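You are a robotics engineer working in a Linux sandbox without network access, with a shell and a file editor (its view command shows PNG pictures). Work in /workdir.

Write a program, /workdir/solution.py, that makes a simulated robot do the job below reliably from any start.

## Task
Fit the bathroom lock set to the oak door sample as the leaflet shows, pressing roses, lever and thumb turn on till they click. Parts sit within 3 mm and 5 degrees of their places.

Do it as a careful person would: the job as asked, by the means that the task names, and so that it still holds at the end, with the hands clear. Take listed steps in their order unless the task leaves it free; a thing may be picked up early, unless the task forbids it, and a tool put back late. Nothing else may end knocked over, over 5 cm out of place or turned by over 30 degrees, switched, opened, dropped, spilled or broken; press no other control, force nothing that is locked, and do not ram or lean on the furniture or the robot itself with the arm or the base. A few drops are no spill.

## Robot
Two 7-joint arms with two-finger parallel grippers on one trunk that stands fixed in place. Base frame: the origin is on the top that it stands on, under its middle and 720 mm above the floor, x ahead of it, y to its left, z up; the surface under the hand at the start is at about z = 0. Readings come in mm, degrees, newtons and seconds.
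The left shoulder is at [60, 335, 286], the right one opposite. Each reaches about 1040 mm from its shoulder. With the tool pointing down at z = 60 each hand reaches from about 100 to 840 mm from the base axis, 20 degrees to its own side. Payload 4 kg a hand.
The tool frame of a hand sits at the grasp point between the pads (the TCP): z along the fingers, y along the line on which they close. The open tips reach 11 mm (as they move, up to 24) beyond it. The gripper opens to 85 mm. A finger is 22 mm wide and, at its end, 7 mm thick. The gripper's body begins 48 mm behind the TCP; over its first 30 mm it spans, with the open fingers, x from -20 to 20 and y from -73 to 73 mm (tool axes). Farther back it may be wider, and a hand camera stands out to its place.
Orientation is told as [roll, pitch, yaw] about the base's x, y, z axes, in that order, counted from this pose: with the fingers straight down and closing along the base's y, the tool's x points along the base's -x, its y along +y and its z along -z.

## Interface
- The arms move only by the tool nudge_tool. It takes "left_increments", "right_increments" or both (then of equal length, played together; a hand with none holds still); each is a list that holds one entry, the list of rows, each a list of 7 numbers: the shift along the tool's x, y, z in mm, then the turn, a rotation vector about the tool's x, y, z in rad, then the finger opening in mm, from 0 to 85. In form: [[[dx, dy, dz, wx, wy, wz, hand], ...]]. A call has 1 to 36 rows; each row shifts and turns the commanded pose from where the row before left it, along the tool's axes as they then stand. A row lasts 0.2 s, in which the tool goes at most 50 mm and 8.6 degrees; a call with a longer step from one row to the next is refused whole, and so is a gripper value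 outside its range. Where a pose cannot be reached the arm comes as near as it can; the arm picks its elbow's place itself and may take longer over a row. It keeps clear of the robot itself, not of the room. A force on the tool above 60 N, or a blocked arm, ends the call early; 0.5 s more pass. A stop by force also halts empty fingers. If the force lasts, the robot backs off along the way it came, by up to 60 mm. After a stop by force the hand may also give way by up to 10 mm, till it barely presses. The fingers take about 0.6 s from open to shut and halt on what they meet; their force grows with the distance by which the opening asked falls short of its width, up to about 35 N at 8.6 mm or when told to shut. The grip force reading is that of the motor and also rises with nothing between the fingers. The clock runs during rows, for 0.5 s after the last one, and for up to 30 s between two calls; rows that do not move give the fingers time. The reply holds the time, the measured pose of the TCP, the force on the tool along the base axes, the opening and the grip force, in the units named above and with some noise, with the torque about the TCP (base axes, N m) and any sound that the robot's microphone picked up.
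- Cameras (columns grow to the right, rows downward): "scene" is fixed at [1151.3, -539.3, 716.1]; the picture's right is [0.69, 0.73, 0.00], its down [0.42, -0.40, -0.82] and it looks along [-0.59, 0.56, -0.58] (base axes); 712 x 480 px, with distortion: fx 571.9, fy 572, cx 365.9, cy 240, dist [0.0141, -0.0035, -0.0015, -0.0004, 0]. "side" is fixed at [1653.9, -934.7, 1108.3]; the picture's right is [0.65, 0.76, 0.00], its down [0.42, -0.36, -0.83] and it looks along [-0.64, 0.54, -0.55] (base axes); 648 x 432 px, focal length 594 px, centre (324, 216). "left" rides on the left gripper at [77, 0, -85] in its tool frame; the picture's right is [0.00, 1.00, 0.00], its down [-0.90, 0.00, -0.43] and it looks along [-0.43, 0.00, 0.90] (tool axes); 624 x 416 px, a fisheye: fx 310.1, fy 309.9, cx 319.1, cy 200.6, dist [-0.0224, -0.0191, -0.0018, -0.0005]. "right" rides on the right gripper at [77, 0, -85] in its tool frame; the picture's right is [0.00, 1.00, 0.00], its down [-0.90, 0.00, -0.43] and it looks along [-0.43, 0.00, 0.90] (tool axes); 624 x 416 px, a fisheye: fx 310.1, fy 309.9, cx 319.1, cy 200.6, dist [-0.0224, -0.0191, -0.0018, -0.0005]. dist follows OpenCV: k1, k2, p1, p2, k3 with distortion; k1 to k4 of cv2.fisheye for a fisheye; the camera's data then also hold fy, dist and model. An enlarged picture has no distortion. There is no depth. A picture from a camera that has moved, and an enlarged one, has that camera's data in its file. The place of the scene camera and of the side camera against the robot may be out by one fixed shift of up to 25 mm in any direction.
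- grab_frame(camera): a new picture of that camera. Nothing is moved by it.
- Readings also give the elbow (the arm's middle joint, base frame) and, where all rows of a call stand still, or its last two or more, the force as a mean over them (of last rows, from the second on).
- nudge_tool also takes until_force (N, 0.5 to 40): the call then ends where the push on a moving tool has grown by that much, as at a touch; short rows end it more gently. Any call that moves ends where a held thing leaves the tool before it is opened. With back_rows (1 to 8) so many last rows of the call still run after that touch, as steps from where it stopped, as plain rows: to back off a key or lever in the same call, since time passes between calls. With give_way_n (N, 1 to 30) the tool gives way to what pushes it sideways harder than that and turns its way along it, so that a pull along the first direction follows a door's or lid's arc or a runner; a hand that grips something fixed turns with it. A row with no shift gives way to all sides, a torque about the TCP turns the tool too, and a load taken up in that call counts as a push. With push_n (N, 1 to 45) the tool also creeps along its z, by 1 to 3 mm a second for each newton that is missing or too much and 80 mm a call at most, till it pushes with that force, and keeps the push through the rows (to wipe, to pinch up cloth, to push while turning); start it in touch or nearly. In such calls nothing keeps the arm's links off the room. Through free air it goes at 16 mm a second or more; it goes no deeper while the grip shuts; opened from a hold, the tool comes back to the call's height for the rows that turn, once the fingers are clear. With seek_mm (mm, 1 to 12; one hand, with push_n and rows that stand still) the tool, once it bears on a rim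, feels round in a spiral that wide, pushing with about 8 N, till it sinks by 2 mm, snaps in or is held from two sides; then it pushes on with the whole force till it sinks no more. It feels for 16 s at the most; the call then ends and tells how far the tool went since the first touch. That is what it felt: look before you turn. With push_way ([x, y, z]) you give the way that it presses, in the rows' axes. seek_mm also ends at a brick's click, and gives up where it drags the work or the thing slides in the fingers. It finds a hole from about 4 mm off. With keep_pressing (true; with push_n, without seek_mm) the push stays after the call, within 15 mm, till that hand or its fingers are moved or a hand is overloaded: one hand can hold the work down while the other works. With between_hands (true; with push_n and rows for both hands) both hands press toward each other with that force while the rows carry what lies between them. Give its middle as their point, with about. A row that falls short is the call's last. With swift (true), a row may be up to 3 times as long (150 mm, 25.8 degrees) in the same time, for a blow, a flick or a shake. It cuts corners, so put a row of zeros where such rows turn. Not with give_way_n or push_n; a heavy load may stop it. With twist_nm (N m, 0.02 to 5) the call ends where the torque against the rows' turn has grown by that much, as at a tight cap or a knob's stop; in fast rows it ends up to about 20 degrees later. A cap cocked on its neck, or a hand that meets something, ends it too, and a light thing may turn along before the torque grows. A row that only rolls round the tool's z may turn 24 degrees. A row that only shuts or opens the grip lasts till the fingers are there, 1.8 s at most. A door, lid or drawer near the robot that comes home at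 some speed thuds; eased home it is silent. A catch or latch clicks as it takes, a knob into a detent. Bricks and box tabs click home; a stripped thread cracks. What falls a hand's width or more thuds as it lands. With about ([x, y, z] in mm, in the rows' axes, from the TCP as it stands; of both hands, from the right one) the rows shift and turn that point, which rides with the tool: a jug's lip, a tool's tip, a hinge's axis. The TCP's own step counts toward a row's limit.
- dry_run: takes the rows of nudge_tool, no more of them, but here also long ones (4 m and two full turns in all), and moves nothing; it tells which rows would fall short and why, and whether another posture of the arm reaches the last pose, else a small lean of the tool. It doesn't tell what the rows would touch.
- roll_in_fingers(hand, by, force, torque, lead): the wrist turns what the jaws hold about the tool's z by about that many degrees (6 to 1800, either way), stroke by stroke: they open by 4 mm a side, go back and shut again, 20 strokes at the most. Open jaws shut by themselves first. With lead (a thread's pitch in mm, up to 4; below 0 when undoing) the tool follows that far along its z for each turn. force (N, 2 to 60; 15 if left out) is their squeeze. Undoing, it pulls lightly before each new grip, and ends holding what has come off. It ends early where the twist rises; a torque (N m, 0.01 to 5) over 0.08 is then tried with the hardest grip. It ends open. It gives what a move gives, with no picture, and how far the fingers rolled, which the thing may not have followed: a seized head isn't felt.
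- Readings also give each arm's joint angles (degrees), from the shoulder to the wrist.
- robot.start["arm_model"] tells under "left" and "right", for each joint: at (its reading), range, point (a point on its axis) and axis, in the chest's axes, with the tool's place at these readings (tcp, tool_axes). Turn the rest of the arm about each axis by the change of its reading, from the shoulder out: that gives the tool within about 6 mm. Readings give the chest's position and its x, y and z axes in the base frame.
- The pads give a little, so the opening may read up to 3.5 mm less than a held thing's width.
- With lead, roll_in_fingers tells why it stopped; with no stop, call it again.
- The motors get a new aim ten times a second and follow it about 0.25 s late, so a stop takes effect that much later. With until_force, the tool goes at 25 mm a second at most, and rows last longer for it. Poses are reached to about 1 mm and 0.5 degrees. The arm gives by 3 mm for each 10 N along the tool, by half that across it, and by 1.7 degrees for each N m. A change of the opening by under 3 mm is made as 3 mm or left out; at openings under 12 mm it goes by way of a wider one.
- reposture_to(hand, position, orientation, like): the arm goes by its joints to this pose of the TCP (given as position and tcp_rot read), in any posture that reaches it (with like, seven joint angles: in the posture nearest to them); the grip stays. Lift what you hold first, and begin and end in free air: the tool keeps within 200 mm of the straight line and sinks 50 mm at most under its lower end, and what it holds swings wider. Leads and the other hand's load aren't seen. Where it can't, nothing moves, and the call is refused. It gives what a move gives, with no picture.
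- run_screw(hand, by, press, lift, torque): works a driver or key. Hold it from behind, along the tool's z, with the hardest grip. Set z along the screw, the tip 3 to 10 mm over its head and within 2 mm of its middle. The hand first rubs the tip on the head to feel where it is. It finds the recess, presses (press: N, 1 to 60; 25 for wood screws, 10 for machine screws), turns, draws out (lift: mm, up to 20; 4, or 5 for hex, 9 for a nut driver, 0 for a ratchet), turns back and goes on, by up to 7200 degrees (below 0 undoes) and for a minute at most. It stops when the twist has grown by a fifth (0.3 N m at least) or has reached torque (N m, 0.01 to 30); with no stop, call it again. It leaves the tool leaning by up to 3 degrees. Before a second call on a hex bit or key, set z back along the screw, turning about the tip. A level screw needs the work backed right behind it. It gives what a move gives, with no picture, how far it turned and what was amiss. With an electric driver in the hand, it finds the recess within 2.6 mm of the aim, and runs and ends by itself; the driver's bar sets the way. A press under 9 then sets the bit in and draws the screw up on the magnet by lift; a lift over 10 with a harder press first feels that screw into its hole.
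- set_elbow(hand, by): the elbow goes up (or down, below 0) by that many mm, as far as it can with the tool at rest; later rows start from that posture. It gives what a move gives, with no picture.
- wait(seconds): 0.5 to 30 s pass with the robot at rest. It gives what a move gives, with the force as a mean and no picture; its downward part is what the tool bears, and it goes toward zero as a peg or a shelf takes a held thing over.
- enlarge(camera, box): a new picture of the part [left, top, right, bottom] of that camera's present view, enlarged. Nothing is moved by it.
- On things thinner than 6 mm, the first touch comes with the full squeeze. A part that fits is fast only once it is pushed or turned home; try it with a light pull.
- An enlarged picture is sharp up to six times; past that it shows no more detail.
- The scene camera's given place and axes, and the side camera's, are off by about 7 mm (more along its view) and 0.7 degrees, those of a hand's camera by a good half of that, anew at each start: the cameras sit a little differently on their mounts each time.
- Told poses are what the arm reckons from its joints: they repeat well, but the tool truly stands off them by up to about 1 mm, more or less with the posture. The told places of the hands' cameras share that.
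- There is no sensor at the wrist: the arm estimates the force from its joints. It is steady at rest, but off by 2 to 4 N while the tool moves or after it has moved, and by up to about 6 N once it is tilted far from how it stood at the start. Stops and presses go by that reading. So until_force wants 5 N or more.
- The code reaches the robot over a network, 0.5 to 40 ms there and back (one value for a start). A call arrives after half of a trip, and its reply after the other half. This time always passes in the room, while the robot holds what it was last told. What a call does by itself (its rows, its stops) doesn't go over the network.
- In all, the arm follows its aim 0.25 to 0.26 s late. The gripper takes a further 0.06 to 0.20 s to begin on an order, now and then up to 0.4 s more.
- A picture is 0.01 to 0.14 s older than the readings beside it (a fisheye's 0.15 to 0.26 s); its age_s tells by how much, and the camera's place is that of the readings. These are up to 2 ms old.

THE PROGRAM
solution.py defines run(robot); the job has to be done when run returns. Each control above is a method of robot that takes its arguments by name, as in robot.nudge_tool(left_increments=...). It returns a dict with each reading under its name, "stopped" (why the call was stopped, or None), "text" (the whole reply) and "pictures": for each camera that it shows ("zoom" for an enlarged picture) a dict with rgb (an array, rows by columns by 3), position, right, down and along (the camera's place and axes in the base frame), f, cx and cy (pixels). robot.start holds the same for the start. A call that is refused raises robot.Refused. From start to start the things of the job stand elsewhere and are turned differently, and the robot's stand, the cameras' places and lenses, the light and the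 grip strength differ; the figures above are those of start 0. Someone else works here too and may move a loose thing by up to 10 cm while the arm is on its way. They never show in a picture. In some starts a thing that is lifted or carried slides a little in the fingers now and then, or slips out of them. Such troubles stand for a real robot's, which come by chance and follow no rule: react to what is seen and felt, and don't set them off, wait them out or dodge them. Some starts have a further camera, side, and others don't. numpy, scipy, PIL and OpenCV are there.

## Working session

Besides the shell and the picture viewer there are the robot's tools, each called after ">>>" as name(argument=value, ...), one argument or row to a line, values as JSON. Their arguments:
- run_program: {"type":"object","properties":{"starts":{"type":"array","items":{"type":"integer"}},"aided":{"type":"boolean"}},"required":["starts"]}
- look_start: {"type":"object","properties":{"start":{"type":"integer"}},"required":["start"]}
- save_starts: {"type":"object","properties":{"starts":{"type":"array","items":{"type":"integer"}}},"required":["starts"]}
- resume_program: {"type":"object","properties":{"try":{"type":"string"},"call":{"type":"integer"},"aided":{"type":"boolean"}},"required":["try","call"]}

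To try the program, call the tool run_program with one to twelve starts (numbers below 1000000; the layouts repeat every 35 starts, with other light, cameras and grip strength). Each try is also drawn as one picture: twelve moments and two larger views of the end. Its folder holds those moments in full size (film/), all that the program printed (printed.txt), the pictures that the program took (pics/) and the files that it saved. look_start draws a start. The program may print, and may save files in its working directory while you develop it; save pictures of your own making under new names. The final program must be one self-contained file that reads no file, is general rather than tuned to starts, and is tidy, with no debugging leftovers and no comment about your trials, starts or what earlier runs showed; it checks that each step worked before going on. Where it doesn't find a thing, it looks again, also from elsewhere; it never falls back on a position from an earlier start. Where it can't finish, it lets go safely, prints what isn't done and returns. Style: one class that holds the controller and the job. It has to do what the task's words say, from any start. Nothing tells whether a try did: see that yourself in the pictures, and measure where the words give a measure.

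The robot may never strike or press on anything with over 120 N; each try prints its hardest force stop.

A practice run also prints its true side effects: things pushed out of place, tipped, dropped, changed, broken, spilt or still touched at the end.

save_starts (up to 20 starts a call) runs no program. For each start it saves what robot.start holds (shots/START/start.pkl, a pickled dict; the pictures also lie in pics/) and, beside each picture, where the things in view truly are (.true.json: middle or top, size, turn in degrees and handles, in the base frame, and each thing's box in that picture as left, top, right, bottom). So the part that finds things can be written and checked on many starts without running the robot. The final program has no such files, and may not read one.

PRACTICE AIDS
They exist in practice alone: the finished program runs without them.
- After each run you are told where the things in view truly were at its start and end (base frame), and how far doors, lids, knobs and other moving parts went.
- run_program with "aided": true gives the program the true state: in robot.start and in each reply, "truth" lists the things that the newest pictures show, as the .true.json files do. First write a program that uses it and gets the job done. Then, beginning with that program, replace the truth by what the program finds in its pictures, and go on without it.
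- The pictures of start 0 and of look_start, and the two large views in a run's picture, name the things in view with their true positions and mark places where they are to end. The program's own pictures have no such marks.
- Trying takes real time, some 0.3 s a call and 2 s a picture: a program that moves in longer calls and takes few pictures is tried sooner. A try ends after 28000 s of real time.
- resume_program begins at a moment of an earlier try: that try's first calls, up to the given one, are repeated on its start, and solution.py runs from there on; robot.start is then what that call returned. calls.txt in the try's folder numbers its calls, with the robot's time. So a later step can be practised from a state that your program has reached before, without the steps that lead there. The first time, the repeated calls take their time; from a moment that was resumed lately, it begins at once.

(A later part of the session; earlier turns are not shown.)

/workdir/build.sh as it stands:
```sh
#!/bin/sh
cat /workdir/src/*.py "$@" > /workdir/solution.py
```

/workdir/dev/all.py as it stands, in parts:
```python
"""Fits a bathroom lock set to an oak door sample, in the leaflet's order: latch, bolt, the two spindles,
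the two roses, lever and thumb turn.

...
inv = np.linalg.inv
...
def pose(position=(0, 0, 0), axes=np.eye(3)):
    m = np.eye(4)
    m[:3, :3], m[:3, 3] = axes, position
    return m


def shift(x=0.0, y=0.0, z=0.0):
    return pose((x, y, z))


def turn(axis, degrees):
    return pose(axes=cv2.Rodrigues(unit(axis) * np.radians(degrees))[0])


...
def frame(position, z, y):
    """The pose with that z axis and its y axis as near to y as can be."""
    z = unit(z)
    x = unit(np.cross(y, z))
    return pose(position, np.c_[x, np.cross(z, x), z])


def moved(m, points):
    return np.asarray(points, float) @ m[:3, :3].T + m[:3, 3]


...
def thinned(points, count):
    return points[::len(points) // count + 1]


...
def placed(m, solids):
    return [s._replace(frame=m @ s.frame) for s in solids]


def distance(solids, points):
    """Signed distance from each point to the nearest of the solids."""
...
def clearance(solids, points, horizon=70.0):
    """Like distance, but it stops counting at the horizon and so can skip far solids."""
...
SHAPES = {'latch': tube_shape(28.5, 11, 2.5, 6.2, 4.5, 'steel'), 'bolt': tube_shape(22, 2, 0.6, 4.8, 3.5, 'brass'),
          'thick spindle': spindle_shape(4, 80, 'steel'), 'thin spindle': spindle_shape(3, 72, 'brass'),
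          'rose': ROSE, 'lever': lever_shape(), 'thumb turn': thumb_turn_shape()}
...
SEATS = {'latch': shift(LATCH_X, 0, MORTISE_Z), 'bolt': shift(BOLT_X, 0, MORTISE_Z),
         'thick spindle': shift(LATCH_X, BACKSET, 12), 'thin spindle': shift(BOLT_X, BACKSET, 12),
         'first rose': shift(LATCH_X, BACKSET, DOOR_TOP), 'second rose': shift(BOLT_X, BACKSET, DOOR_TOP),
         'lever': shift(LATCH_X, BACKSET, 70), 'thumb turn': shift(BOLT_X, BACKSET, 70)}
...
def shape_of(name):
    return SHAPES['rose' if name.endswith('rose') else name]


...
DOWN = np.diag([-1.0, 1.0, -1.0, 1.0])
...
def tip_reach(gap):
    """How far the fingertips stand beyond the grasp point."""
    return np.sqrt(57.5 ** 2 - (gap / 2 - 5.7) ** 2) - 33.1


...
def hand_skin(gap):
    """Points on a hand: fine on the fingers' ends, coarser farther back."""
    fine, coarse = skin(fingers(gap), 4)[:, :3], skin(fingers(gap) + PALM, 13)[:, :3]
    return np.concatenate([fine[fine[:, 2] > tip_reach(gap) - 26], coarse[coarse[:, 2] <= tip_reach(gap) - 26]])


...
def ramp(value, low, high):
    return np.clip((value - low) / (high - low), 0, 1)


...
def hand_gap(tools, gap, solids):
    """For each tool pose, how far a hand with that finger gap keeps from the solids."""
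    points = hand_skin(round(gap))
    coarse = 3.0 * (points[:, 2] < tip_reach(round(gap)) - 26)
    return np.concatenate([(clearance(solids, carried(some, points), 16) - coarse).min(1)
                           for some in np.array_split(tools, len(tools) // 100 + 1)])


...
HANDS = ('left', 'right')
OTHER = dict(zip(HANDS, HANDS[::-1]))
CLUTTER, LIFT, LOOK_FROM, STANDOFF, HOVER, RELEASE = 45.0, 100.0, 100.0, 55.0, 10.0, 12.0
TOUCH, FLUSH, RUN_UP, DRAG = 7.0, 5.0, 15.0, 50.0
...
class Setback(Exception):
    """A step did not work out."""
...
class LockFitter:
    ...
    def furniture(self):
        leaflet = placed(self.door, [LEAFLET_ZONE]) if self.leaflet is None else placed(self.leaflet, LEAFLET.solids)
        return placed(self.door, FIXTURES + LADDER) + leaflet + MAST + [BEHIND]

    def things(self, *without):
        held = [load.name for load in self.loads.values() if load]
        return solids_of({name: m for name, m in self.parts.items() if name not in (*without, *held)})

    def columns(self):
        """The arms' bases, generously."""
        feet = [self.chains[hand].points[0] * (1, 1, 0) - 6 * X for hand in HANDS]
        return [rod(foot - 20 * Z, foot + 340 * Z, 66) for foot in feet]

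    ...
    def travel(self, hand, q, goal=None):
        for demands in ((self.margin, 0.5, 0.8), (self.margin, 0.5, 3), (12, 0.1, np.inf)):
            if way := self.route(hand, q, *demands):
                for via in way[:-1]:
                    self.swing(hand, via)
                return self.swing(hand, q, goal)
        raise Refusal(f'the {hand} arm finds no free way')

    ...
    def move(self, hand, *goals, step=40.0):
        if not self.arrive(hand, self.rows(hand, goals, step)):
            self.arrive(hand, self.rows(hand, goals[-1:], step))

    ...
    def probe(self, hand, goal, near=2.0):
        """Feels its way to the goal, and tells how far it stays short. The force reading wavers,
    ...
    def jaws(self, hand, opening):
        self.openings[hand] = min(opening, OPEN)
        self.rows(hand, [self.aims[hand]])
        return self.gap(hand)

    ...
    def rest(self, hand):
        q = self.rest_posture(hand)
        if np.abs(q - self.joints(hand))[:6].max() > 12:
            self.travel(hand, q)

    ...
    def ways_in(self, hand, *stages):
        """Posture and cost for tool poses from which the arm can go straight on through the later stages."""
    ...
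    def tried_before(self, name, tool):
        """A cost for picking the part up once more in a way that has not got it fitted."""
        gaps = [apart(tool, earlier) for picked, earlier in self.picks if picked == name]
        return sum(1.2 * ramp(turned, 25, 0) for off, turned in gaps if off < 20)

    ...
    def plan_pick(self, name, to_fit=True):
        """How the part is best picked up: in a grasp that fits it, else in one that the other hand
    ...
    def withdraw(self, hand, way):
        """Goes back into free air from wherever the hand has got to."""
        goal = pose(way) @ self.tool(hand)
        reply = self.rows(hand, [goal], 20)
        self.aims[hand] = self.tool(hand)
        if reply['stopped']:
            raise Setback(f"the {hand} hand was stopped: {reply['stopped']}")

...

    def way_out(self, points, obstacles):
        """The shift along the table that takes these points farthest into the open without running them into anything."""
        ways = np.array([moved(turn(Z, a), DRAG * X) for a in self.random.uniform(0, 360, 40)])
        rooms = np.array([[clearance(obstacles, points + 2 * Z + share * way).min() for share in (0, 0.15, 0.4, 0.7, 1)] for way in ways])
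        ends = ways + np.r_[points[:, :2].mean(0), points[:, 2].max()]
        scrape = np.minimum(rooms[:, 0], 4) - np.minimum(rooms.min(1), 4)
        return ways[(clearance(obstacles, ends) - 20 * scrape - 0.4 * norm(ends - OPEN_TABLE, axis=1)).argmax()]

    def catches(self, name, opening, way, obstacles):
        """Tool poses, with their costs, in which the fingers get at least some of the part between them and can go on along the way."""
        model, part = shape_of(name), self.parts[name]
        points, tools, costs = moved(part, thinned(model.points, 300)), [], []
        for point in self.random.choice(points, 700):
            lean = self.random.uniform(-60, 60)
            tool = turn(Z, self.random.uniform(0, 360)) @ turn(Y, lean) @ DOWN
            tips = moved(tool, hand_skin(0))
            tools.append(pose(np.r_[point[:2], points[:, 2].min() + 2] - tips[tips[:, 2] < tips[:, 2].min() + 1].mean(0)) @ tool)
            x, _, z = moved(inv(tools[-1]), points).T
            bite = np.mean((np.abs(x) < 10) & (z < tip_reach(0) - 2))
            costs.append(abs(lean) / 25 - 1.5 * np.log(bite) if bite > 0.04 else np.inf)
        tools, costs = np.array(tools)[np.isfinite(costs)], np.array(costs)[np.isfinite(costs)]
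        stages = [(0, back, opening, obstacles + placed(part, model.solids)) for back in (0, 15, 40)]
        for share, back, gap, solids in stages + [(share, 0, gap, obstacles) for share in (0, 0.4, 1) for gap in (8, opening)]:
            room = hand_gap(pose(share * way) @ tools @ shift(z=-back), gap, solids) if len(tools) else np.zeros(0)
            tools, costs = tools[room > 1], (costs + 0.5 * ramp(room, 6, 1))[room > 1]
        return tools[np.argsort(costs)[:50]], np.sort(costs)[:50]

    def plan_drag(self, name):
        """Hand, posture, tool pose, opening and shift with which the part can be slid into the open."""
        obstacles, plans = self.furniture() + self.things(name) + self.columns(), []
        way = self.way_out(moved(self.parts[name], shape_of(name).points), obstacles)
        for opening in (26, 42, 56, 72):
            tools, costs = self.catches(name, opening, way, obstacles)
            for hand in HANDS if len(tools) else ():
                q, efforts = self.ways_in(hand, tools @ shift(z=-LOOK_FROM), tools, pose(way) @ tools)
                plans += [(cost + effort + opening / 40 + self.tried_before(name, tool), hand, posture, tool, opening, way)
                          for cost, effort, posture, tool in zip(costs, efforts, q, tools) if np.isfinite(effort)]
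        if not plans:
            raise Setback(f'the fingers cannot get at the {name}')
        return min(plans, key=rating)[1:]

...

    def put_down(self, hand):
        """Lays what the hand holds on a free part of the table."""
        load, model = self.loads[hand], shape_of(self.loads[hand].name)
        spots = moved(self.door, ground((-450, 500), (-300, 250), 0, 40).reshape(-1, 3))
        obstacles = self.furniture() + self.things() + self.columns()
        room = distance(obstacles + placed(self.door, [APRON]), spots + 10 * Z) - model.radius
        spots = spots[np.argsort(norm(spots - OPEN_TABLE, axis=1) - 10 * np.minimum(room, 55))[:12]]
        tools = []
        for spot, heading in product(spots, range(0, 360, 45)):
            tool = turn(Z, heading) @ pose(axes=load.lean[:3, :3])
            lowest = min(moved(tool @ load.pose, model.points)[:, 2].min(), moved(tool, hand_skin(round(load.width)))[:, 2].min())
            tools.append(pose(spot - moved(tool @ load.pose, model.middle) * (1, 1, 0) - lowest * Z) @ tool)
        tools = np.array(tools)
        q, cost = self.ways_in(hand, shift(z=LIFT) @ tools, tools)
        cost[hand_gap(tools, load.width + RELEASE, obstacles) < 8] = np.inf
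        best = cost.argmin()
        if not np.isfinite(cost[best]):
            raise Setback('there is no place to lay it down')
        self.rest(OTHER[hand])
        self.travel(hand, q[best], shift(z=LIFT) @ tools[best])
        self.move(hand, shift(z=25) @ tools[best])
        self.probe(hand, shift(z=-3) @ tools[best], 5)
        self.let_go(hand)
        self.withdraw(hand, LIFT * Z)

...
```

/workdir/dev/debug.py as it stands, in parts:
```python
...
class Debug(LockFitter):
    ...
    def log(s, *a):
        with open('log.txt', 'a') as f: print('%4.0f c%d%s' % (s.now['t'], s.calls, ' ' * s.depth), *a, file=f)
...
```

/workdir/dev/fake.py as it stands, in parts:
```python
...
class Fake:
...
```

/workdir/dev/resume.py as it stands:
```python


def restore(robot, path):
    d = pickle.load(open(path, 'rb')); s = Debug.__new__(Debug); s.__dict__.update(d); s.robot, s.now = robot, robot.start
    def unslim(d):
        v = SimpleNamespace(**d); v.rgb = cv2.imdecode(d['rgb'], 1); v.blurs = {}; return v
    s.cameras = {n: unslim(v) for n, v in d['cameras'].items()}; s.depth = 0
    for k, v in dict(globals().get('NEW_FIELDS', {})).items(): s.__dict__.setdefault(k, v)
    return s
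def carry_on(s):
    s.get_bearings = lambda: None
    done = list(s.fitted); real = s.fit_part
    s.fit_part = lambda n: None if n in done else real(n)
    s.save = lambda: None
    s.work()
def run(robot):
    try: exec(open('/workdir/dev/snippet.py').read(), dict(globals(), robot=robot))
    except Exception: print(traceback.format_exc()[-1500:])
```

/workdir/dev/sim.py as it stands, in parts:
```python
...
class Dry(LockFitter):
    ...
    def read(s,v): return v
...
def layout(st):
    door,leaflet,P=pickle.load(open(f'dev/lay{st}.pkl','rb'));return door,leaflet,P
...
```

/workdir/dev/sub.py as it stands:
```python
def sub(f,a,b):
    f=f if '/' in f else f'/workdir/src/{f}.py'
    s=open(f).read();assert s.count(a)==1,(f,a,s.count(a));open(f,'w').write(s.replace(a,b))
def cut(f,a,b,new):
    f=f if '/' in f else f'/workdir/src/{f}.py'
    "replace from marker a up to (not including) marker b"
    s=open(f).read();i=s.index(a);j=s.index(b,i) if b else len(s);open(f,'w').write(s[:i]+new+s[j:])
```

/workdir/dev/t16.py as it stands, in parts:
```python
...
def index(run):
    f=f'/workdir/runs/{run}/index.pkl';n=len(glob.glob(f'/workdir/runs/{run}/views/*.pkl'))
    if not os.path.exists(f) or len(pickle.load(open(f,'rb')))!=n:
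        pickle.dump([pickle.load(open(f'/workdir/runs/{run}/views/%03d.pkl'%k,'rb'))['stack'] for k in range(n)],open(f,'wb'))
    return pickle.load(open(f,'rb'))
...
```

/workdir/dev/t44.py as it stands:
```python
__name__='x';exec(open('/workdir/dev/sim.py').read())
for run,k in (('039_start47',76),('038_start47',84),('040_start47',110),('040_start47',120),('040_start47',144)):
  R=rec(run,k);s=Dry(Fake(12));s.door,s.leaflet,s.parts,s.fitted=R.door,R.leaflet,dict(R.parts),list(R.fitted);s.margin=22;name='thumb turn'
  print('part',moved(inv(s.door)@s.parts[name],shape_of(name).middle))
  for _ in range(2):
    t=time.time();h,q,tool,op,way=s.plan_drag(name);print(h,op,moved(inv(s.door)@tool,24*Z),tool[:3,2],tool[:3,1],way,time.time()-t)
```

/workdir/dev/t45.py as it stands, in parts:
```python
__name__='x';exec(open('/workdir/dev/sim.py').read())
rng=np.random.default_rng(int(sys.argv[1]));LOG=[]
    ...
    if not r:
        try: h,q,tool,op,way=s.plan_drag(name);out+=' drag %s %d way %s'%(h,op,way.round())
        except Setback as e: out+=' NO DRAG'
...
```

```bash
cd /workdir && export OMP_NUM_THREADS=1 OPENBLAS_NUM_THREADS=1 && cat > dev/t46.py <<'EOF'
__name__='x';exec(open('/workdir/dev/sim.py').read())
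door,leaflet,P=layout(12)
for name,spot,ax in (('thumb turn',(144,121),(0.8,-0.5,-0.4)),('thin spindle',(124,162),(0.1,-1,0)),('thin spindle',(-134,106),(-0.2,-1,0)),('thin spindle',(0,-4),(1,0,0)),('thin spindle',(0,134),(1,0.03,0)),('thin spindle',(0,5),(1,0,0))):
    model=shape_of(name)
    s=Dry(Fake(12));s.door,s.leaflet=door,leaflet;s.margin=22
    s.fitted=list(SEATS)[:list(SEATS).index(name)];s.parts={n:door@SEATS[n] for n in s.fitted}
    m=frame((0,0,0),ax,Z);p=moved(m,model.points)
    m=pose(moved(door,(*spot,0))-np.r_[moved(m,model.middle)[:2],p[:,2].min()])@m
    s.parts[name]=m
    obstacles=s.furniture()+s.things(name)+s.columns()
    way=s.way_out(moved(m,model.points),obstacles)
    print(name,spot,'clear %.1f'%distance(obstacles,moved(m,model.points)).min(),way.round(),[len(s.catches(name,o,way,obstacles)[0]) for o in (26,42,56,72)],[len(s.catches(name,o,0*way,obstacles)[0]) for o in (16,26,42,56,72)], LockFitter.plan_pick(s,name) is not None)
EOF
python3 dev/t46.py
```

```text
thumb turn (144, 121) clear 2.0 [49.  9.  0.] [0, 0, 0, 0] [0, 0, 0, 0, 0] True
thin spindle (124, 162) clear -0.7 [-44.  23.   0.] [0, 0, 0, 0] [0, 0, 0, 0, 0] False
thin spindle (-134, 106) clear 1.4 [ -9. -49.   0.] [0, 0, 0, 0] [0, 0, 1, 1, 3] False
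thin spindle (0, -4) clear 11.0 [-19. -46.   0.] [0, 0, 0, 0] [0, 0, 0, 0, 0] False
thin spindle (0, 134) clear -0.1 [-6. 50.  0.] [0, 0, 0, 0] [0, 0, 0, 0, 0] False
thin spindle (0, 5) clear 2.0 [-19. -46.   0.] [0, 0, 0, 0] [0, 0, 0, 0, 0] False
```

```bash
cd /workdir && export OMP_NUM_THREADS=1 OPENBLAS_NUM_THREADS=1 && python3 - <<'EOF'
exec(open('/workdir/dev/sub.py').read())
cut('70_handle','''        points, tools, costs = moved(part, thinned(model.points, 300)), [], []''','''        stages = [(0, back, opening''','''        points, tools, costs = moved(part, thinned(model.points, 300)), [], []
        shut = opening - 14
        for point in self.random.choice(points, 1200):
            lean = self.random.uniform(-60, 60)
            tool = turn(Z, self.random.uniform(0, 360)) @ turn(Y, lean) @ DOWN
            tips = moved(tool, hand_skin(shut))
            tool = pose(np.r_[point[:2], points[:, 2].min() + 2] - tips[tips[:, 2] < tips[:, 2].min() + 1].mean(0)) @ tool
            x, y, z = moved(inv(tool), points).T
            caught = y[(np.abs(x) < 10) & (z < tip_reach(shut) - 1)]
            if len(caught) > 8 and opening - 30 < np.ptp(caught) < opening - 6:
                tools.append(tool @ shift(y=(caught.min() + caught.max()) / 2))
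                costs.append(abs(lean) / 25 - 1.5 * np.log(len(caught) / len(points)))
        tools, costs = np.array(tools), np.array(costs)
''')
sub('70_handle','''        for share, back, gap, solids in stages + [(share, 0, gap, obstacles) for share in (0, 0.4, 1) for gap in (8, opening)]:
            room = hand_gap(pose(share * way) @ tools @ shift(z=-back), gap, solids) if len(tools) else np.zeros(0)
            tools, costs = tools[room > 1], (costs + 0.5 * ramp(room, 6, 1))[room > 1]
''','''        for share, back, gap, solids in stages + [(share, 0, gap, obstacles) for share in (0, 0.4, 1) for gap in (shut // 2, opening)]:
            if len(tools):
                room = hand_gap(pose(share * way) @ tools @ shift(z=-back), gap, solids)
                tools, costs = tools[room > 1], (costs + 0.5 * ramp(room, 6, 1))[room > 1]
''')
sub('70_handle','for opening in (26, 42, 56, 72):','for opening in (22, 38, 54, 70, 84):')
EOF
./build.sh; sed -i 's/(26,42,56,72)/(22,38,54,70,84)/; s/(16,26,42,56,72)/(22,38,54,70,84)/' dev/t46.py; python3 dev/t46.py; python3 dev/t44.py
```

```text
thumb turn (144, 121) clear 2.0 [49.  9.  0.] [0, 0, 0, 0, 0] [0, 2, 0, 0, 0] True
thin spindle (124, 162) clear -0.7 [-44.  23.   0.] [0, 0, 0, 0, 0] [0, 1, 1, 0, 0] False
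thin spindle (-134, 106) clear 1.4 [ -9. -49.   0.] [0, 0, 0, 0, 0] [0, 1, 3, 0, 0] False
thin spindle (0, -4) clear 11.0 [-19. -46.   0.] [0, 0, 0, 0, 0] [0, 0, 0, 0, 0] False
thin spindle (0, 134) clear -0.1 [-6. 50.  0.] [0, 0, 0, 0, 0] [0, 0, 0, 0, 0] False
thin spindle (0, 5) clear 2.0 [-19. -46.   0.] [0, 0, 0, 0, 0] [0, 0, 0, 0, 0] False
part [ -0.66 -13.91  10.75]
right 54 [  0.53 -26.24   3.53] [-0.03  0.24 -0.97] [0.99 0.11 0.  ] [ -6.42 -49.59   0.  ] 1.7664949893951416
right 38 [  2.02 -18.77   6.85] [-0.06  0.37 -0.93] [0.99 0.17 0.  ] [ -6.39 -49.59   0.  ] 1.4166505336761475
part [ -0.49 -19.45  10.74]
right 38 [  0.81 -28.44   5.08] [-0.02  0.25 -0.97] [1.   0.09 0.  ] [ -6.37 -49.59   0.  ] 1.7355303764343262
left 54 [  1.19 -29.57   1.37] [-0.01  0.05 -1.  ] [-0.99 -0.13  0.  ] [ -6.39 -49.59   0.  ] 1.7219007015228271
part [-18.87  -9.82   9.72]
right 54 [-19.18 -12.58   5.29] [-0.12  0.51 -0.85] [0.97 0.23 0.  ] [ -6.37 -49.59   0.  ] 1.4883911609649658
right 54 [-19.41 -14.39   8.03] [-0.11  0.74 -0.66] [0.99 0.15 0.  ] [  8.67 -49.24   0.  ] 1.4621703624725342
part [-18.28 -12.26  14.57]
right 54 [-19.18 -12.66   5.22] [-0.12  0.51 -0.85] [0.97 0.23 0.  ] [ -6.37 -49.59   0.  ] 1.6681571006774902
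right 54 [-18.64 -13.94   6.36] [ 0.02  0.62 -0.79] [ 1.   -0.04  0.  ] [  8.67 -49.24   0.  ] 1.6673588752746582
part [-24.12  -8.93  14.07]
right 54 [-23.58 -12.71   9.76] [ 0.04  0.54 -0.84] [ 1.   -0.06  0.  ] [-18.86 -46.31   0.  ] 1.518571138381958
right 38 [-24.92 -17.76  10.93] [ 0.09  0.53 -0.84] [ 0.98 -0.17  0.  ] [ -6.39 -49.59   0.  ] 1.4463222026824951
```

```bash
cd /workdir && export OMP_NUM_THREADS=1 OPENBLAS_NUM_THREADS=1 && python3 - <<'EOF'
exec(open('/workdir/dev/sub.py').read())
cut('70_handle','    def way_out(self, points, obstacles):','    def put_down(self, hand):','''    def catches(self, name, opening):
        """Tool poses in which the fingers get at least some of the part between them, the poses to which
        they can then slide it, back the way that the hand leans, and the costs."""
        model, part = shape_of(name), self.parts[name]
        obstacles, points = self.furniture() + self.things(name) + self.columns(), moved(part, thinned(model.points, 300))
        shut, found = opening - 14, []
        for point in self.random.choice(points, 1200):
            heading, lean = turn(Z, self.random.uniform(0, 360)), self.random.uniform(0, 60)
            tool = heading @ turn(Y, lean) @ turn(Z, 180 * self.random.integers(2)) @ DOWN
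            tips = moved(tool, hand_skin(shut))
            tool = pose(np.r_[point[:2], points[:, 2].min() + 2] - tips[tips[:, 2] < tips[:, 2].min() + 1].mean(0)) @ tool
            x, y, z = moved(inv(tool), points).T
            caught = y[(np.abs(x) < 10) & (z < tip_reach(shut) - 1)]
            if len(caught) > 8 and opening - 30 < np.ptp(caught) < opening - 6:
                tool = tool @ shift(y=(caught.min() + caught.max()) / 2)
                found.append((tool, pose(DRAG * heading[:3, 0]) @ tool, lean / 25 - 1.5 * np.log(len(caught) / len(points))))
        tools, ends, costs = (np.array([entry[k] for entry in found]) for k in range(3))
        way_in = [(0, back, opening, obstacles + placed(part, model.solids)) for back in (0, 15, 40)]
        for share, back, gap, solids in way_in + [(share, 0, gap, obstacles) for share in (0, 0.4, 1) for gap in (shut // 2, opening)]:
            if len(tools):
                room = hand_gap((tools + share * (ends - tools)) @ shift(z=-back), gap, solids)
                tools, ends, costs = tools[room > 1], ends[room > 1], (costs + 0.5 * ramp(room, 6, 1))[room > 1]
        costs += [3 * ramp(clearance(obstacles, moved(end @ inv(tool), points)).min(), 30, 0) for tool, end in zip(tools, ends)]
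        best = np.argsort(costs)[:50]
        return tools[best], ends[best], costs[best]

    def plan_drag(self, name):
        plans = []
        for opening in (22, 38, 54, 70, 84):
            tools, ends, costs = self.catches(name, opening)
            for hand in HANDS if len(tools) else ():
                q, efforts = self.ways_in(hand, tools @ shift(z=-LOOK_FROM), tools, ends)
                plans += [SimpleNamespace(hand=hand, q=q[k], tool=tools[k], end=ends[k], opening=opening,
                                          cost=costs[k] + efforts[k] + self.tried_before(name, tools[k]))
                          for k in np.flatnonzero(np.isfinite(efforts))]
        if not plans:
            raise Setback(f'the fingers cannot get at the {name}')
        return min(plans, key=lambda plan: plan.cost)

    def drag(self, name):
        """Gets a part out of a place in which there is no proper grasp: pinches it anyhow and slides it along the table."""
        plan = self.plan_drag(name)
        hand, tool = plan.hand, plan.tool
        self.picks.append((name, tool))
        self.rest(OTHER[hand])
        self.travel(hand, plan.q, tool @ shift(z=-LOOK_FROM))
        self.jaws(hand, plan.opening)
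        try:
            self.move(hand, tool @ shift(z=-35))
            if self.probe(hand, tool) > 3.5 or self.jaws(hand, 0) < 2:
                raise Setback(f'the fingers did not get the {name}')
            self.probe(hand, shift(z=1) @ plan.end)
            self.parts[name] = pose((self.tool(hand) - tool)[:3, 3] * (1, 1, 0)) @ self.parts[name]
        finally:
            self.jaws(hand, plan.opening)
            self.withdraw(hand, -LOOK_FROM * tool[:3, 2])

''')
EOF
./build.sh; python3 - <<'EOF'
import re
s=open('/workdir/dev/t46.py').read()
s=s[:s.index('    way=s.way_out')]+"    print(name,spot,'clear %.1f'%distance(obstacles,moved(m,model.points)).min(),[len(s.catches(name,o)[0]) for o in (22,38,54,70,84)])\n"
open('/workdir/dev/t46.py','w').write(s)
s=open('/workdir/dev/t44.py').read()
s=s.replace("h,q,tool,op,way=s.plan_drag(name)","p=s.plan_drag(name);h,tool,op,way=p.hand,p.tool,p.opening,(p.end-p.tool)[:3,3]")
open('/workdir/dev/t44.py','w').write(s)
s=open('/workdir/dev/t45.py').read()
s=s.replace("h,q,tool,op,way=s.plan_drag(name)","p=s.plan_drag(name);h,tool,op,way=p.hand,p.tool,p.opening,(p.end-p.tool)[:3,3]")
open('/workdir/dev/t45.py','w').write(s)
EOF
python3 dev/t46.py; python3 dev/t44.py; ./build.sh dev/debug.py dev/resume.py
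```

```text
thumb turn (144, 121) clear 2.0 [0, 0, 0, 0, 0]
thin spindle (124, 162) clear -0.7 [0, 0, 0, 0, 0]
thin spindle (-134, 106) clear 1.4 [0, 0, 0, 0, 0]
thin spindle (0, -4) clear 11.0 [0, 0, 0, 0, 0]
thin spindle (0, 134) clear -0.1 [0, 0, 0, 0, 0]
thin spindle (0, 5) clear 2.0 [0, 0, 0, 0, 0]
part [ -0.66 -13.91  10.75]
right 54 [  2.79 -19.59   6.42] [-0.08  0.45 -0.89] [0.98 0.17 0.  ] [  8.74 -49.23   0.  ] 1.6681618690490723
right 54 [  2.61 -18.44   6.11] [-0.09  0.42 -0.9 ] [0.98 0.22 0.  ] [ 10.94 -48.79   0.  ] 1.4489235877990723
part [ -0.49 -19.45  10.74]
right 54 [  0.14 -19.85   6.54] [ 0.01  0.46 -0.89] [ 1.   -0.03  0.  ] [ -1.25 -49.98   0.  ] 1.5701560974121094
right 54 [  2.23 -23.37   6.11] [-0.09  0.42 -0.9 ] [0.98 0.22 0.  ] [ 10.94 -48.79   0.  ] 1.5768475532531738
part [-18.87  -9.82   9.72]
right 54 [-18.59  -9.35   6.56] [-0.01  0.63 -0.78] [1.   0.02 0.  ] [  1.15 -49.99   0.  ] 1.3569841384887695
right 54 [-18.99 -14.78   5.33] [-0.07  0.52 -0.85] [0.99 0.14 0.  ] [  6.87 -49.53   0.  ] 1.4511277675628662
part [-18.28 -12.26  14.57]
right 54 [-18.95 -13.06   6.1 ] [-0.16  0.58 -0.8 ] [0.97 0.26 0.  ] [ 13.02 -48.28   0.  ] 1.5302555561065674
right 54 [-19.31 -10.68   5.27] [-0.07  0.52 -0.85] [0.99 0.14 0.  ] [  6.87 -49.53   0.  ] 1.4806246757507324
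part [-24.12  -8.93  14.07]
right 54 [-23.68 -13.95   9.51] [ 0.    0.52 -0.85] [ 1. -0.  0.] [ -0.1 -50.    0. ] 1.3232221603393555
right 54 [-23.74 -10.98  11.32] [-0.01  0.67 -0.74] [1.   0.01 0.  ] [  0.58 -50.     0.  ] 1.230210781097412
```

>>> resume_program(
  try="038_start47",
  call=462,
  aided=true,
)

```text
start 47: the program ran to its end; ended at 1081 s after 70 calls; force stops 0; side effects: none; picture: runs/042_start47/film.png
truly, at the start (base frame, mm): tubular latch middle [326.0, -121.0, 11.0], turned 23.0 degrees; thick spindle middle [155.0, 115.0, 46.0], turned 0.0 degrees; tubular bolt middle [487.0, -42.0, 10.0], turned -155.0 degrees; thin spindle middle [155.0, 50.0, 42.0], turned 0.0 degrees; door rose middle [789.0, -28.0, 9.0], turned 120.0 degrees; door rose middle [579.0, -21.0, 9.0], turned 108.0 degrees; lever handle middle [688.0, 116.0, 24.0], turned -160.0 degrees; thumb turn middle [417.0, -5.0, 10.0], turned 30.0 degrees
truly, at the end (base frame, mm): tubular latch middle [435.0, 81.0, 44.0], turned 0.0 degrees; tubular bolt middle [520.0, 85.0, 44.0], turned 0.0 degrees; thin spindle middle [520.0, 107.0, 48.0], turned 90.0 degrees; door rose middle [435.0, 107.0, 66.0], turned -180.0 degrees; door rose middle [520.0, 107.0, 66.0], turned 0.0 degrees; lever handle middle [436.0, 159.0, 95.0], turned -1.0 degrees; thumb turn middle [520.0, 107.0, 87.0], turned 0.0 degrees; lock set leaflet middle [828.0, 301.0, 133.0], turned 0.0 degrees
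{(479.0, 36.0, 10.0, 33.0, 112)}
{(520.0, 107.0, 87.0, 0.0, 0)}
```

```bash
cd /workdir && grep -v 'feel\|slide_in\|REFUSED\|check_load' runs/042_start47/log.txt | cut -c1-170 | head -8; ./build.sh dev/debug.py && rm -rf src_043 && cp -r src src_043
```

```text
 957 c433  locate thumb turn v74-75 sc0.72  err [ 0.3 -0.   1. ] tilt 112/112 yaw 0
 957 c433  plan_pick thumb turn  None
 979 c441  drag thumb turn  
 993 c448  locate thumb turn v76-77 sc0.79  err [ 0.1 -1.   1. ] tilt 112/112 yaw -1
 993 c448  plan_pick thumb turn  right cost 0.9 lean 9 w36 open 54 fits False
1007 c455   grip right thumb turn  gap 35.8
1008 c456  pick thumb turn v78-78 m0.45
1033 c467   grip left thumb turn  gap 9.3
```

>>> run_program(
  starts=[57,59,61,62,63,64,65,66,67,68,69,75],
  aided=false,
)

```text
start 57: the program ran to its end; ended at 1033 s after 529 calls; force stops 0; side effects: none; picture: runs/043_start57/film.png
truly, at the start (base frame, mm): tubular latch middle [232.0, 286.0, 11.0], turned 6.0 degrees; thick spindle middle [120.0, 184.0, 46.0], turned -45.0 degrees; tubular bolt middle [170.0, -100.0, 10.0], turned 98.0 degrees; thin spindle middle [74.0, 138.0, 42.0], turned -45.0 degrees; door rose middle [483.0, 18.0, 9.0], turned -14.0 degrees; door rose middle [284.0, -162.0, 9.0], turned -46.0 degrees; lever handle middle [638.0, -341.0, 10.0], turned 93.0 degrees; thumb turn middle [518.0, -277.0, 24.0], turned -80.0 degrees; step ladder middle [728.0, 332.0, 175.0], turned 45.0 degrees; lock set leaflet middle [757.0, -169.0, 133.0], turned -46.0 degrees
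truly, at the end (base frame, mm): tubular latch middle [294.0, -38.0, 44.0], turned -45.0 degrees; thick spindle middle [313.0, -20.0, 52.0], turned -45.0 degrees; tubular bolt middle [357.0, -95.0, 44.0], turned -45.0 degrees; thin spindle middle [372.0, -80.0, 48.0], turned -135.0 degrees; door rose middle [373.0, -80.0, 66.0], turned -45.0 degrees; door rose middle [313.0, -20.0, 66.0], turned -46.0 degrees; lever handle middle [350.0, 17.0, 95.0], turned -45.0 degrees; thumb turn middle [373.0, -80.0, 87.0], turned -45.0 degrees
second rose: the second rose has slipped out of the fingers
thumb turn: the thumb turn has slipped out of the fingers
thumb turn: it is no longer where it was
The lock set is fitted.

start 59: the program ran to its end; ended at 1010 s after 508 calls; force stops 0; side effects: none; picture: runs/043_start59/film.png
truly, at the start (base frame, mm): tubular latch middle [232.0, -12.0, 13.0], turned 8.0 degrees; thick spindle middle [155.0, 115.0, 46.0], turned 0.0 degrees; tubular bolt middle [182.0, 201.0, 10.0], turned -87.0 degrees; thin spindle middle [155.0, 50.0, 42.0], turned 0.0 degrees; door rose middle [538.0, -5.0, 9.0], turned 102.0 degrees; door rose middle [466.0, 210.0, 9.0], turned -152.0 degrees; lever handle middle [882.0, -5.0, 10.0], turned 161.0 degrees; thumb turn middle [624.0, 151.0, 13.0], turned -180.0 degrees; step ladder middle [480.0, 650.0, 175.0], turned 90.0 degrees
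truly, at the end (base frame, mm): tubular latch middle [435.0, 81.0, 44.0], turned 0.0 degrees; thick spindle middle [435.0, 107.0, 52.0], turned -90.0 degrees; tubular bolt middle [520.0, 85.0, 44.0], turned 0.0 degrees; thin spindle middle [520.0, 107.0, 48.0], turned 90.0 degrees; door rose middle [435.0, 107.0, 66.0], turned -180.0 degrees; door rose middle [520.0, 107.0, 66.0], turned -179.0 degrees; lever handle middle [435.0, 159.0, 95.0], turned 0.0 degrees; thumb turn middle [520.0, 107.0, 87.0], turned -180.0 degrees; step ladder middle [480.0, 650.0, 175.0], turned 90.0 degrees
second rose: it has shifted in the fingers
The lock set is fitted.

start 61: the program ran to its end; ended at 1035 s after 511 calls; force stops 0; side effects: none; picture: runs/043_start61/film.png
truly, at the start (base frame, mm): tubular latch middle [105.0, 213.0, 11.0], turned -111.0 degrees; thick spindle middle [155.0, 115.0, 46.0], turned 0.0 degrees; tubular bolt middle [451.0, 213.0, 10.0], turned -71.0 degrees; thin spindle middle [155.0, 50.0, 42.0], turned 0.0 degrees; door rose middle [430.0, -60.0, 9.0], turned 26.0 degrees; door rose middle [575.0, 214.0, 9.0], turned 63.0 degrees; lever handle middle [590.0, -7.0, 24.0], turned -97.0 degrees; thumb turn middle [754.0, -29.0, 10.0], turned -87.0 degrees; step ladder middle [480.0, 650.0, 175.0], turned 90.0 degrees; lock set leaflet middle [845.0, 304.0, 133.0], turned -1.0 degrees
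truly, at the end (base frame, mm): tubular latch middle [435.0, 81.0, 44.0], turned 0.0 degrees; thick spindle middle [435.0, 107.0, 52.0], turned -90.0 degrees; tubular bolt middle [520.0, 85.0, 44.0], turned 0.0 degrees; thin spindle middle [520.0, 107.0, 48.0], turned 90.0 degrees; door rose middle [435.0, 107.0, 66.0], turned 0.0 degrees; door rose middle [520.0, 107.0, 66.0], turned -1.0 degrees; lever handle middle [435.0, 159.0, 95.0], turned 0.0 degrees; thumb turn middle [520.0, 107.0, 87.0], turned 0.0 degrees; step ladder middle [480.0, 650.0, 175.0], turned 90.0 degrees
thumb turn: the thumb turn has slipped out of the fingers
The lock set is fitted.

start 62: the program ran to its end; ended at 1014 s after 515 calls; force stops 0; side effects: none; picture: runs/043_start62/film.png
truly, at the start (base frame, mm): tubular latch middle [434.0, -167.0, 11.0], turned -139.0 degrees; thick spindle middle [155.0, 115.0, 46.0], turned 0.0 degrees; tubular bolt middle [421.0, -20.0, 10.0], turned 113.0 degrees; thin spindle middle [155.0, 50.0, 42.0], turned 0.0 degrees; door rose middle [532.0, 209.0, 9.0], turned -18.0 degrees; door rose middle [510.0, -7.0, 9.0], turned 176.0 degrees; lever handle middle [744.0, 117.0, 24.0], turned 105.0 degrees; thumb turn middle [725.0, -46.0, 10.0], turned 13.0 degrees; step ladder middle [480.0, 650.0, 175.0], turned 90.0 degrees
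truly, at the end (base frame, mm): tubular latch middle [435.0, 81.0, 44.0], turned 0.0 degrees; thick spindle middle [435.0, 107.0, 52.0], turned -90.0 degrees; tubular bolt middle [520.0, 85.0, 44.0], turned 0.0 degrees; thin spindle middle [520.0, 107.0, 48.0], turned 90.0 degrees; door rose middle [520.0, 107.0, 66.0], turned 0.0 degrees; door rose middle [435.0, 107.0, 66.0], turned 179.0 degrees; lever handle middle [435.0, 159.0, 95.0], turned 0.0 degrees; thumb turn middle [520.0, 107.0, 87.0], turned 0.0 degrees
bolt: the bolt has slipped out of the fingers
first rose: it is no longer where it was
lever: the fingers did not get it
thumb turn: the thumb turn has slipped out of the fingers
The lock set is fitted.

start 63: the program ran to its end; ended at 1423 s after 737 calls; force stops 0; side effects: none; picture: runs/043_start63/film.png
truly, at the start (base frame, mm): tubular latch middle [317.0, -67.0, 11.0], turned -154.0 degrees; thick spindle middle [155.0, 115.0, 46.0], turned 0.0 degrees; tubular bolt middle [204.0, -55.0, 10.0], turned 39.0 degrees; thin spindle middle [155.0, 50.0, 42.0], turned 0.0 degrees; door rose middle [450.0, 3.0, 9.0], turned -74.0 degrees; door rose middle [745.0, -122.0, 9.0], turned 68.0 degrees; lever handle middle [479.0, 4.0, 10.0], turned 163.0 degrees; thumb turn middle [836.0, 167.0, 13.0], turned 89.0 degrees; lock set leaflet middle [839.0, 302.0, 133.0], turned 1.0 degrees; step ladder middle [480.0, 650.0, 175.0], turned 90.0 degrees
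truly, at the end (base frame, mm): tubular latch middle [435.0, 81.0, 44.0], turned 0.0 degrees; thick spindle middle [435.0, 107.0, 52.0], turned 0.0 degrees; tubular bolt middle [520.0, 86.0, 44.0], turned 0.0 degrees; thin spindle middle [520.0, 107.0, 48.0], turned 90.0 degrees; door rose middle [520.0, 107.0, 66.0], turned -180.0 degrees; door rose middle [435.0, 107.0, 66.0], turned -180.0 degrees; lever handle middle [435.0, 159.0, 95.0], turned 0.0 degrees; thumb turn middle [520.0, 107.0, 87.0], turned -180.0 degrees; step ladder middle [480.0, 650.0, 175.0], turned 90.0 degrees
first rose: it has shifted in the fingers
first rose: it has shifted in the fingers
second rose: it stops 5 mm short
second rose: the second rose has slipped out of the fingers
lever: it does not show in the fingers
lever: the fingers did not get it
lever: the fingers did not get it
lever: the lever has slipped out of the fingers
lever: it is no longer where it was
lever: it has slipped in the fingers
lever: it is no longer where it was
thumb turn: the fingers cannot get at the thumb turn
The lock set is fitted.

start 64: the program ran to its end; ended at 1511 s after 764 calls; force stops 0; side effects: none; picture: runs/043_start64/film.png
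truly, at the start (base frame, mm): tubular latch middle [244.0, 123.0, 17.0], turned 55.0 degrees; thick spindle middle [155.0, 115.0, 46.0], turned 0.0 degrees; tubular bolt middle [432.0, 10.0, 10.0], turned 14.0 degrees; thin spindle middle [155.0, 50.0, 42.0], turned 0.0 degrees; door rose middle [922.0, 58.0, 9.0], turned 116.0 degrees; door rose middle [530.0, -36.0, 9.0], turned -3.0 degrees; lever handle middle [745.0, 111.0, 24.0], turned -26.0 degrees; thumb turn middle [685.0, 87.0, 24.0], turned 48.0 degrees; step ladder middle [480.0, 650.0, 175.0], turned 90.0 degrees
truly, at the end (base frame, mm): tubular latch middle [435.0, 81.0, 44.0], turned 0.0 degrees; thick spindle middle [435.0, 107.0, 52.0], turned -90.0 degrees; tubular bolt middle [520.0, 86.0, 44.0], turned 0.0 degrees; thin spindle middle [520.0, 107.0, 48.0], turned 90.0 degrees; door rose middle [520.0, 107.0, 66.0], turned 0.0 degrees; door rose middle [435.0, 107.0, 66.0], turned -180.0 degrees; lever handle middle [435.0, 159.0, 95.0], turned 0.0 degrees; thumb turn middle [520.0, 107.0, 87.0], turned -180.0 degrees; step ladder middle [480.0, 650.0, 175.0], turned 90.0 degrees
first rose: the first rose has slipped out of the fingers
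first rose: the first rose has slipped out of the fingers
second rose: it has shifted in the fingers
lever: the lever has slipped out of the fingers
lever: the lever has slipped out of the fingers
lever: the lever has slipped out of the fingers
lever: the lever has slipped out of the fingers
lever: the lever has slipped out of the fingers
The lock set is fitted.

start 65: the program ran to its end; ended at 918 s after 470 calls; force stops 0; side effects: none; picture: runs/043_start65/film.png
truly, at the start (base frame, mm): tubular latch middle [287.0, 131.0, 17.0], turned 70.0 degrees; thick spindle middle [155.0, 115.0, 46.0], turned 0.0 degrees; tubular bolt middle [373.0, -27.0, 10.0], turned 46.0 degrees; thin spindle middle [155.0, 50.0, 42.0], turned 0.0 degrees; door rose middle [553.0, -30.0, 9.0], turned -114.0 degrees; door rose middle [560.0, -110.0, 9.0], turned -11.0 degrees; lever handle middle [794.0, 124.0, 24.0], turned 117.0 degrees; thumb turn middle [681.0, 111.0, 24.0], turned -46.0 degrees; step ladder middle [480.0, 650.0, 175.0], turned 90.0 degrees; lock set leaflet middle [832.0, 310.0, 133.0], turned 2.0 degrees
truly, at the end (base frame, mm): tubular latch middle [435.0, 81.0, 44.0], turned 0.0 degrees; thick spindle middle [435.0, 107.0, 52.0], turned -90.0 degrees; tubular bolt middle [520.0, 85.0, 44.0], turned 0.0 degrees; thin spindle middle [520.0, 107.0, 48.0], turned 90.0 degrees; door rose middle [520.0, 107.0, 66.0], turned 179.0 degrees; door rose middle [435.0, 107.0, 66.0], turned 0.0 degrees; lever handle middle [435.0, 159.0, 95.0], turned 0.0 degrees; thumb turn middle [520.0, 107.0, 87.0], turned -180.0 degrees; step ladder middle [480.0, 650.0, 175.0], turned 90.0 degrees
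The lock set is fitted.

start 66: the program ran to its end; ended at 1127 s after 561 calls; force stops 0; side effects: none; picture: runs/043_start66/film.png
truly, at the start (base frame, mm): tubular latch middle [508.0, -89.0, 11.0], turned -133.0 degrees; thick spindle middle [155.0, 115.0, 46.0], turned 0.0 degrees; tubular bolt middle [286.0, 125.0, 18.0], turned 126.0 degrees; thin spindle middle [155.0, 50.0, 42.0], turned 0.0 degrees; door rose middle [657.0, -127.0, 9.0], turned 58.0 degrees; door rose middle [810.0, -23.0, 11.0], turned 86.0 degrees; lever handle middle [846.0, 102.0, 24.0], turned 58.0 degrees; thumb turn middle [733.0, 77.0, 24.0], turned -122.0 degrees; lock set leaflet middle [801.0, 311.0, 133.0], turned 0.0 degrees; step ladder middle [480.0, 650.0, 175.0], turned 90.0 degrees
truly, at the end (base frame, mm): tubular latch middle [435.0, 81.0, 44.0], turned 0.0 degrees; thick spindle middle [435.0, 107.0, 52.0], turned -90.0 degrees; tubular bolt middle [520.0, 85.0, 44.0], turned 0.0 degrees; thin spindle middle [520.0, 107.0, 48.0], turned 90.0 degrees; door rose middle [520.0, 107.0, 66.0], turned 0.0 degrees; door rose middle [435.0, 107.0, 66.0], turned -180.0 degrees; lever handle middle [435.0, 159.0, 95.0], turned 0.0 degrees; thumb turn middle [520.0, 107.0, 87.0], turned 180.0 degrees; step ladder middle [480.0, 650.0, 175.0], turned 90.0 degrees
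bolt: the fingers did not get it
bolt: it is no longer where it was
first rose: it has shifted in the fingers
thumb turn: the thumb turn has slipped out of the fingers
The lock set is fitted.

start 67: the program ran to its end; ended at 904 s after 466 calls; force stops 0; side effects: none; picture: runs/043_start67/film.png
truly, at the start (base frame, mm): tubular latch middle [280.0, 273.0, 11.0], turned -177.0 degrees; thick spindle middle [105.0, 115.0, 46.0], turned 0.0 degrees; tubular bolt middle [330.0, -139.0, 10.0], turned -99.0 degrees; thin spindle middle [105.0, 50.0, 42.0], turned 0.0 degrees; door rose middle [490.0, -65.0, 9.0], turned -56.0 degrees; door rose middle [529.0, 217.0, 9.0], turned 65.0 degrees; lever handle middle [788.0, 50.0, 18.0], turned -78.0 degrees; thumb turn middle [713.0, -29.0, 10.0], turned 3.0 degrees
truly, at the end (base frame, mm): tubular latch middle [385.0, 81.0, 44.0], turned 0.0 degrees; thick spindle middle [385.0, 107.0, 52.0], turned 0.0 degrees; tubular bolt middle [470.0, 86.0, 44.0], turned 0.0 degrees; thin spindle middle [470.0, 107.0, 48.0], turned -90.0 degrees; door rose middle [385.0, 107.0, 66.0], turned -180.0 degrees; door rose middle [470.0, 107.0, 66.0], turned 0.0 degrees; lever handle middle [385.0, 159.0, 95.0], turned 0.0 degrees; thumb turn middle [470.0, 107.0, 87.0], turned -180.0 degrees; step ladder middle [430.0, 650.0, 175.0], turned 90.0 degrees
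The lock set is fitted.

start 68: the program ran to its end; ended at 904 s after 455 calls; force stops 0; side effects: none; picture: runs/043_start68/film.png
truly, at the start (base frame, mm): tubular latch middle [114.0, -53.0, 11.0], turned -138.0 degrees; thick spindle middle [155.0, 115.0, 46.0], turned 0.0 degrees; tubular bolt middle [427.0, -72.0, 10.0], turned 149.0 degrees; thin spindle middle [155.0, 50.0, 42.0], turned 0.0 degrees; door rose middle [585.0, -114.0, 9.0], turned -37.0 degrees; door rose middle [522.0, 9.0, 9.0], turned -78.0 degrees; lever handle middle [852.0, 85.0, 24.0], turned 169.0 degrees; thumb turn middle [691.0, 142.0, 24.0], turned 8.0 degrees
truly, at the end (base frame, mm): tubular latch middle [435.0, 81.0, 44.0], turned 0.0 degrees; thick spindle middle [435.0, 107.0, 52.0], turned 0.0 degrees; tubular bolt middle [520.0, 86.0, 44.0], turned 0.0 degrees; thin spindle middle [520.0, 107.0, 48.0], turned 90.0 degrees; door rose middle [435.0, 107.0, 66.0], turned 0.0 degrees; door rose middle [520.0, 107.0, 66.0], turned -180.0 degrees; lever handle middle [435.0, 159.0, 95.0], turned 0.0 degrees; thumb turn middle [520.0, 107.0, 87.0], turned -180.0 degrees; step ladder middle [480.0, 650.0, 175.0], turned 90.0 degrees
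The lock set is fitted.

start 69: the program ran to its end; ended at 1647 s after 783 calls; force stops 0; side effects: none; picture: runs/043_start69/film.png
truly, at the start (base frame, mm): tubular latch middle [208.0, 196.0, 11.0], turned 132.0 degrees; thick spindle middle [155.0, 115.0, 46.0], turned 0.0 degrees; tubular bolt middle [283.0, -105.0, 10.0], turned 150.0 degrees; thin spindle middle [155.0, 50.0, 42.0], turned 0.0 degrees; door rose middle [547.0, -11.0, 9.0], turned -139.0 degrees; door rose middle [454.0, -12.0, 9.0], turned 32.0 degrees; lever handle middle [936.0, 158.0, 13.0], turned 26.0 degrees; thumb turn middle [725.0, 0.0, 19.0], turned -87.0 degrees; step ladder middle [480.0, 650.0, 175.0], turned 90.0 degrees; lock set leaflet middle [850.0, 314.0, 133.0], turned 0.0 degrees
truly, at the end (base frame, mm): 
latch: the latch has slipped out of the fingers
latch: the latch has slipped out of the fingers
thick spindle: the thick spindle has slipped out of the fingers
thin spindle: the thin spindle has slipped out of the fingers
thin spindle: the thin spindle has slipped out of the fingers
thin spindle: the thin spindle has slipped out of the fingers
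first rose: it has shifted in the fingers
first rose: the first rose has slipped out of the fingers
second rose: it is nowhere to be seen
second rose: it is nowhere to be seen
second rose: it is nowhere to be seen
second rose: it is no longer where it was
second rose: the fingers cannot get at the second rose
second rose: the fingers cannot get at the second rose
second rose: the fingers cannot get at the second rose
second rose: the fingers cannot get at the second rose
second rose: the fingers cannot get at the second rose
second rose: the fingers cannot get at the second rose
second rose: the fingers cannot get at the second rose
second rose: the fingers cannot get at the second rose
The second rose could not be fitted.
Not fitted: second rose, lever, thumb turn

start 75: the program ran to its end; ended at 1401 s after 652 calls; force stops 0; side effects: ds bolt on the floor; picture: runs/043_start75/film.png
truly, at the start (base frame, mm): tubular latch middle [404.0, 269.0, 11.0], turned 110.0 degrees; thick spindle middle [315.0, 445.0, 46.0], turned -90.0 degrees; tubular bolt middle [372.0, 391.0, 13.0], turned -107.0 degrees; thin spindle middle [250.0, 445.0, 42.0], turned -90.0 degrees; door rose middle [267.0, -272.0, 9.0], turned 56.0 degrees; door rose middle [102.0, 72.0, 9.0], turned 45.0 degrees; lever handle middle [233.0, 155.0, 12.0], turned 5.0 degrees; thumb turn middle [405.0, 2.0, 10.0], turned 35.0 degrees; lock set leaflet middle [503.0, -256.0, 133.0], turned -88.0 degrees
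truly, at the end (base frame, mm): tubular latch middle [281.0, 165.0, 44.0], turned -90.0 degrees; thick spindle middle [315.0, 445.0, 46.0], turned -90.0 degrees; tubular bolt middle [778.0, 944.0, -710.0], turned -165.0 degrees; thin spindle middle [250.0, 445.0, 42.0], turned -90.0 degrees; door rose middle [267.0, -272.0, 9.0], turned 56.0 degrees; door rose middle [102.0, 72.0, 9.0], turned 45.0 degrees; lever handle middle [-125.0, 209.0, 10.0], turned -27.0 degrees; thumb turn middle [405.0, 2.0, 10.0], turned 35.0 degrees; lock set leaflet middle [503.0, -256.0, 133.0], turned -88.0 degrees
latch: the fingers cannot get at the lever
bolt: the bolt has slipped out of the fingers
bolt: it is no longer where it was
bolt: the bolt has slipped out of the fingers
bolt: it is nowhere to be seen
bolt: it is nowhere to be seen
bolt: it is nowhere to be seen
bolt: it is nowhere to be seen
bolt: it is nowhere to be seen
bolt: it is nowhere to be seen
bolt: it is nowhere to be seen
bolt: it is no longer where it was
bolt: it is nowhere to be seen
The bolt could not be fitted.
Not fitted: bolt, thick spindle, thin spindle, first rose, second rose, lever, thumb turn
```

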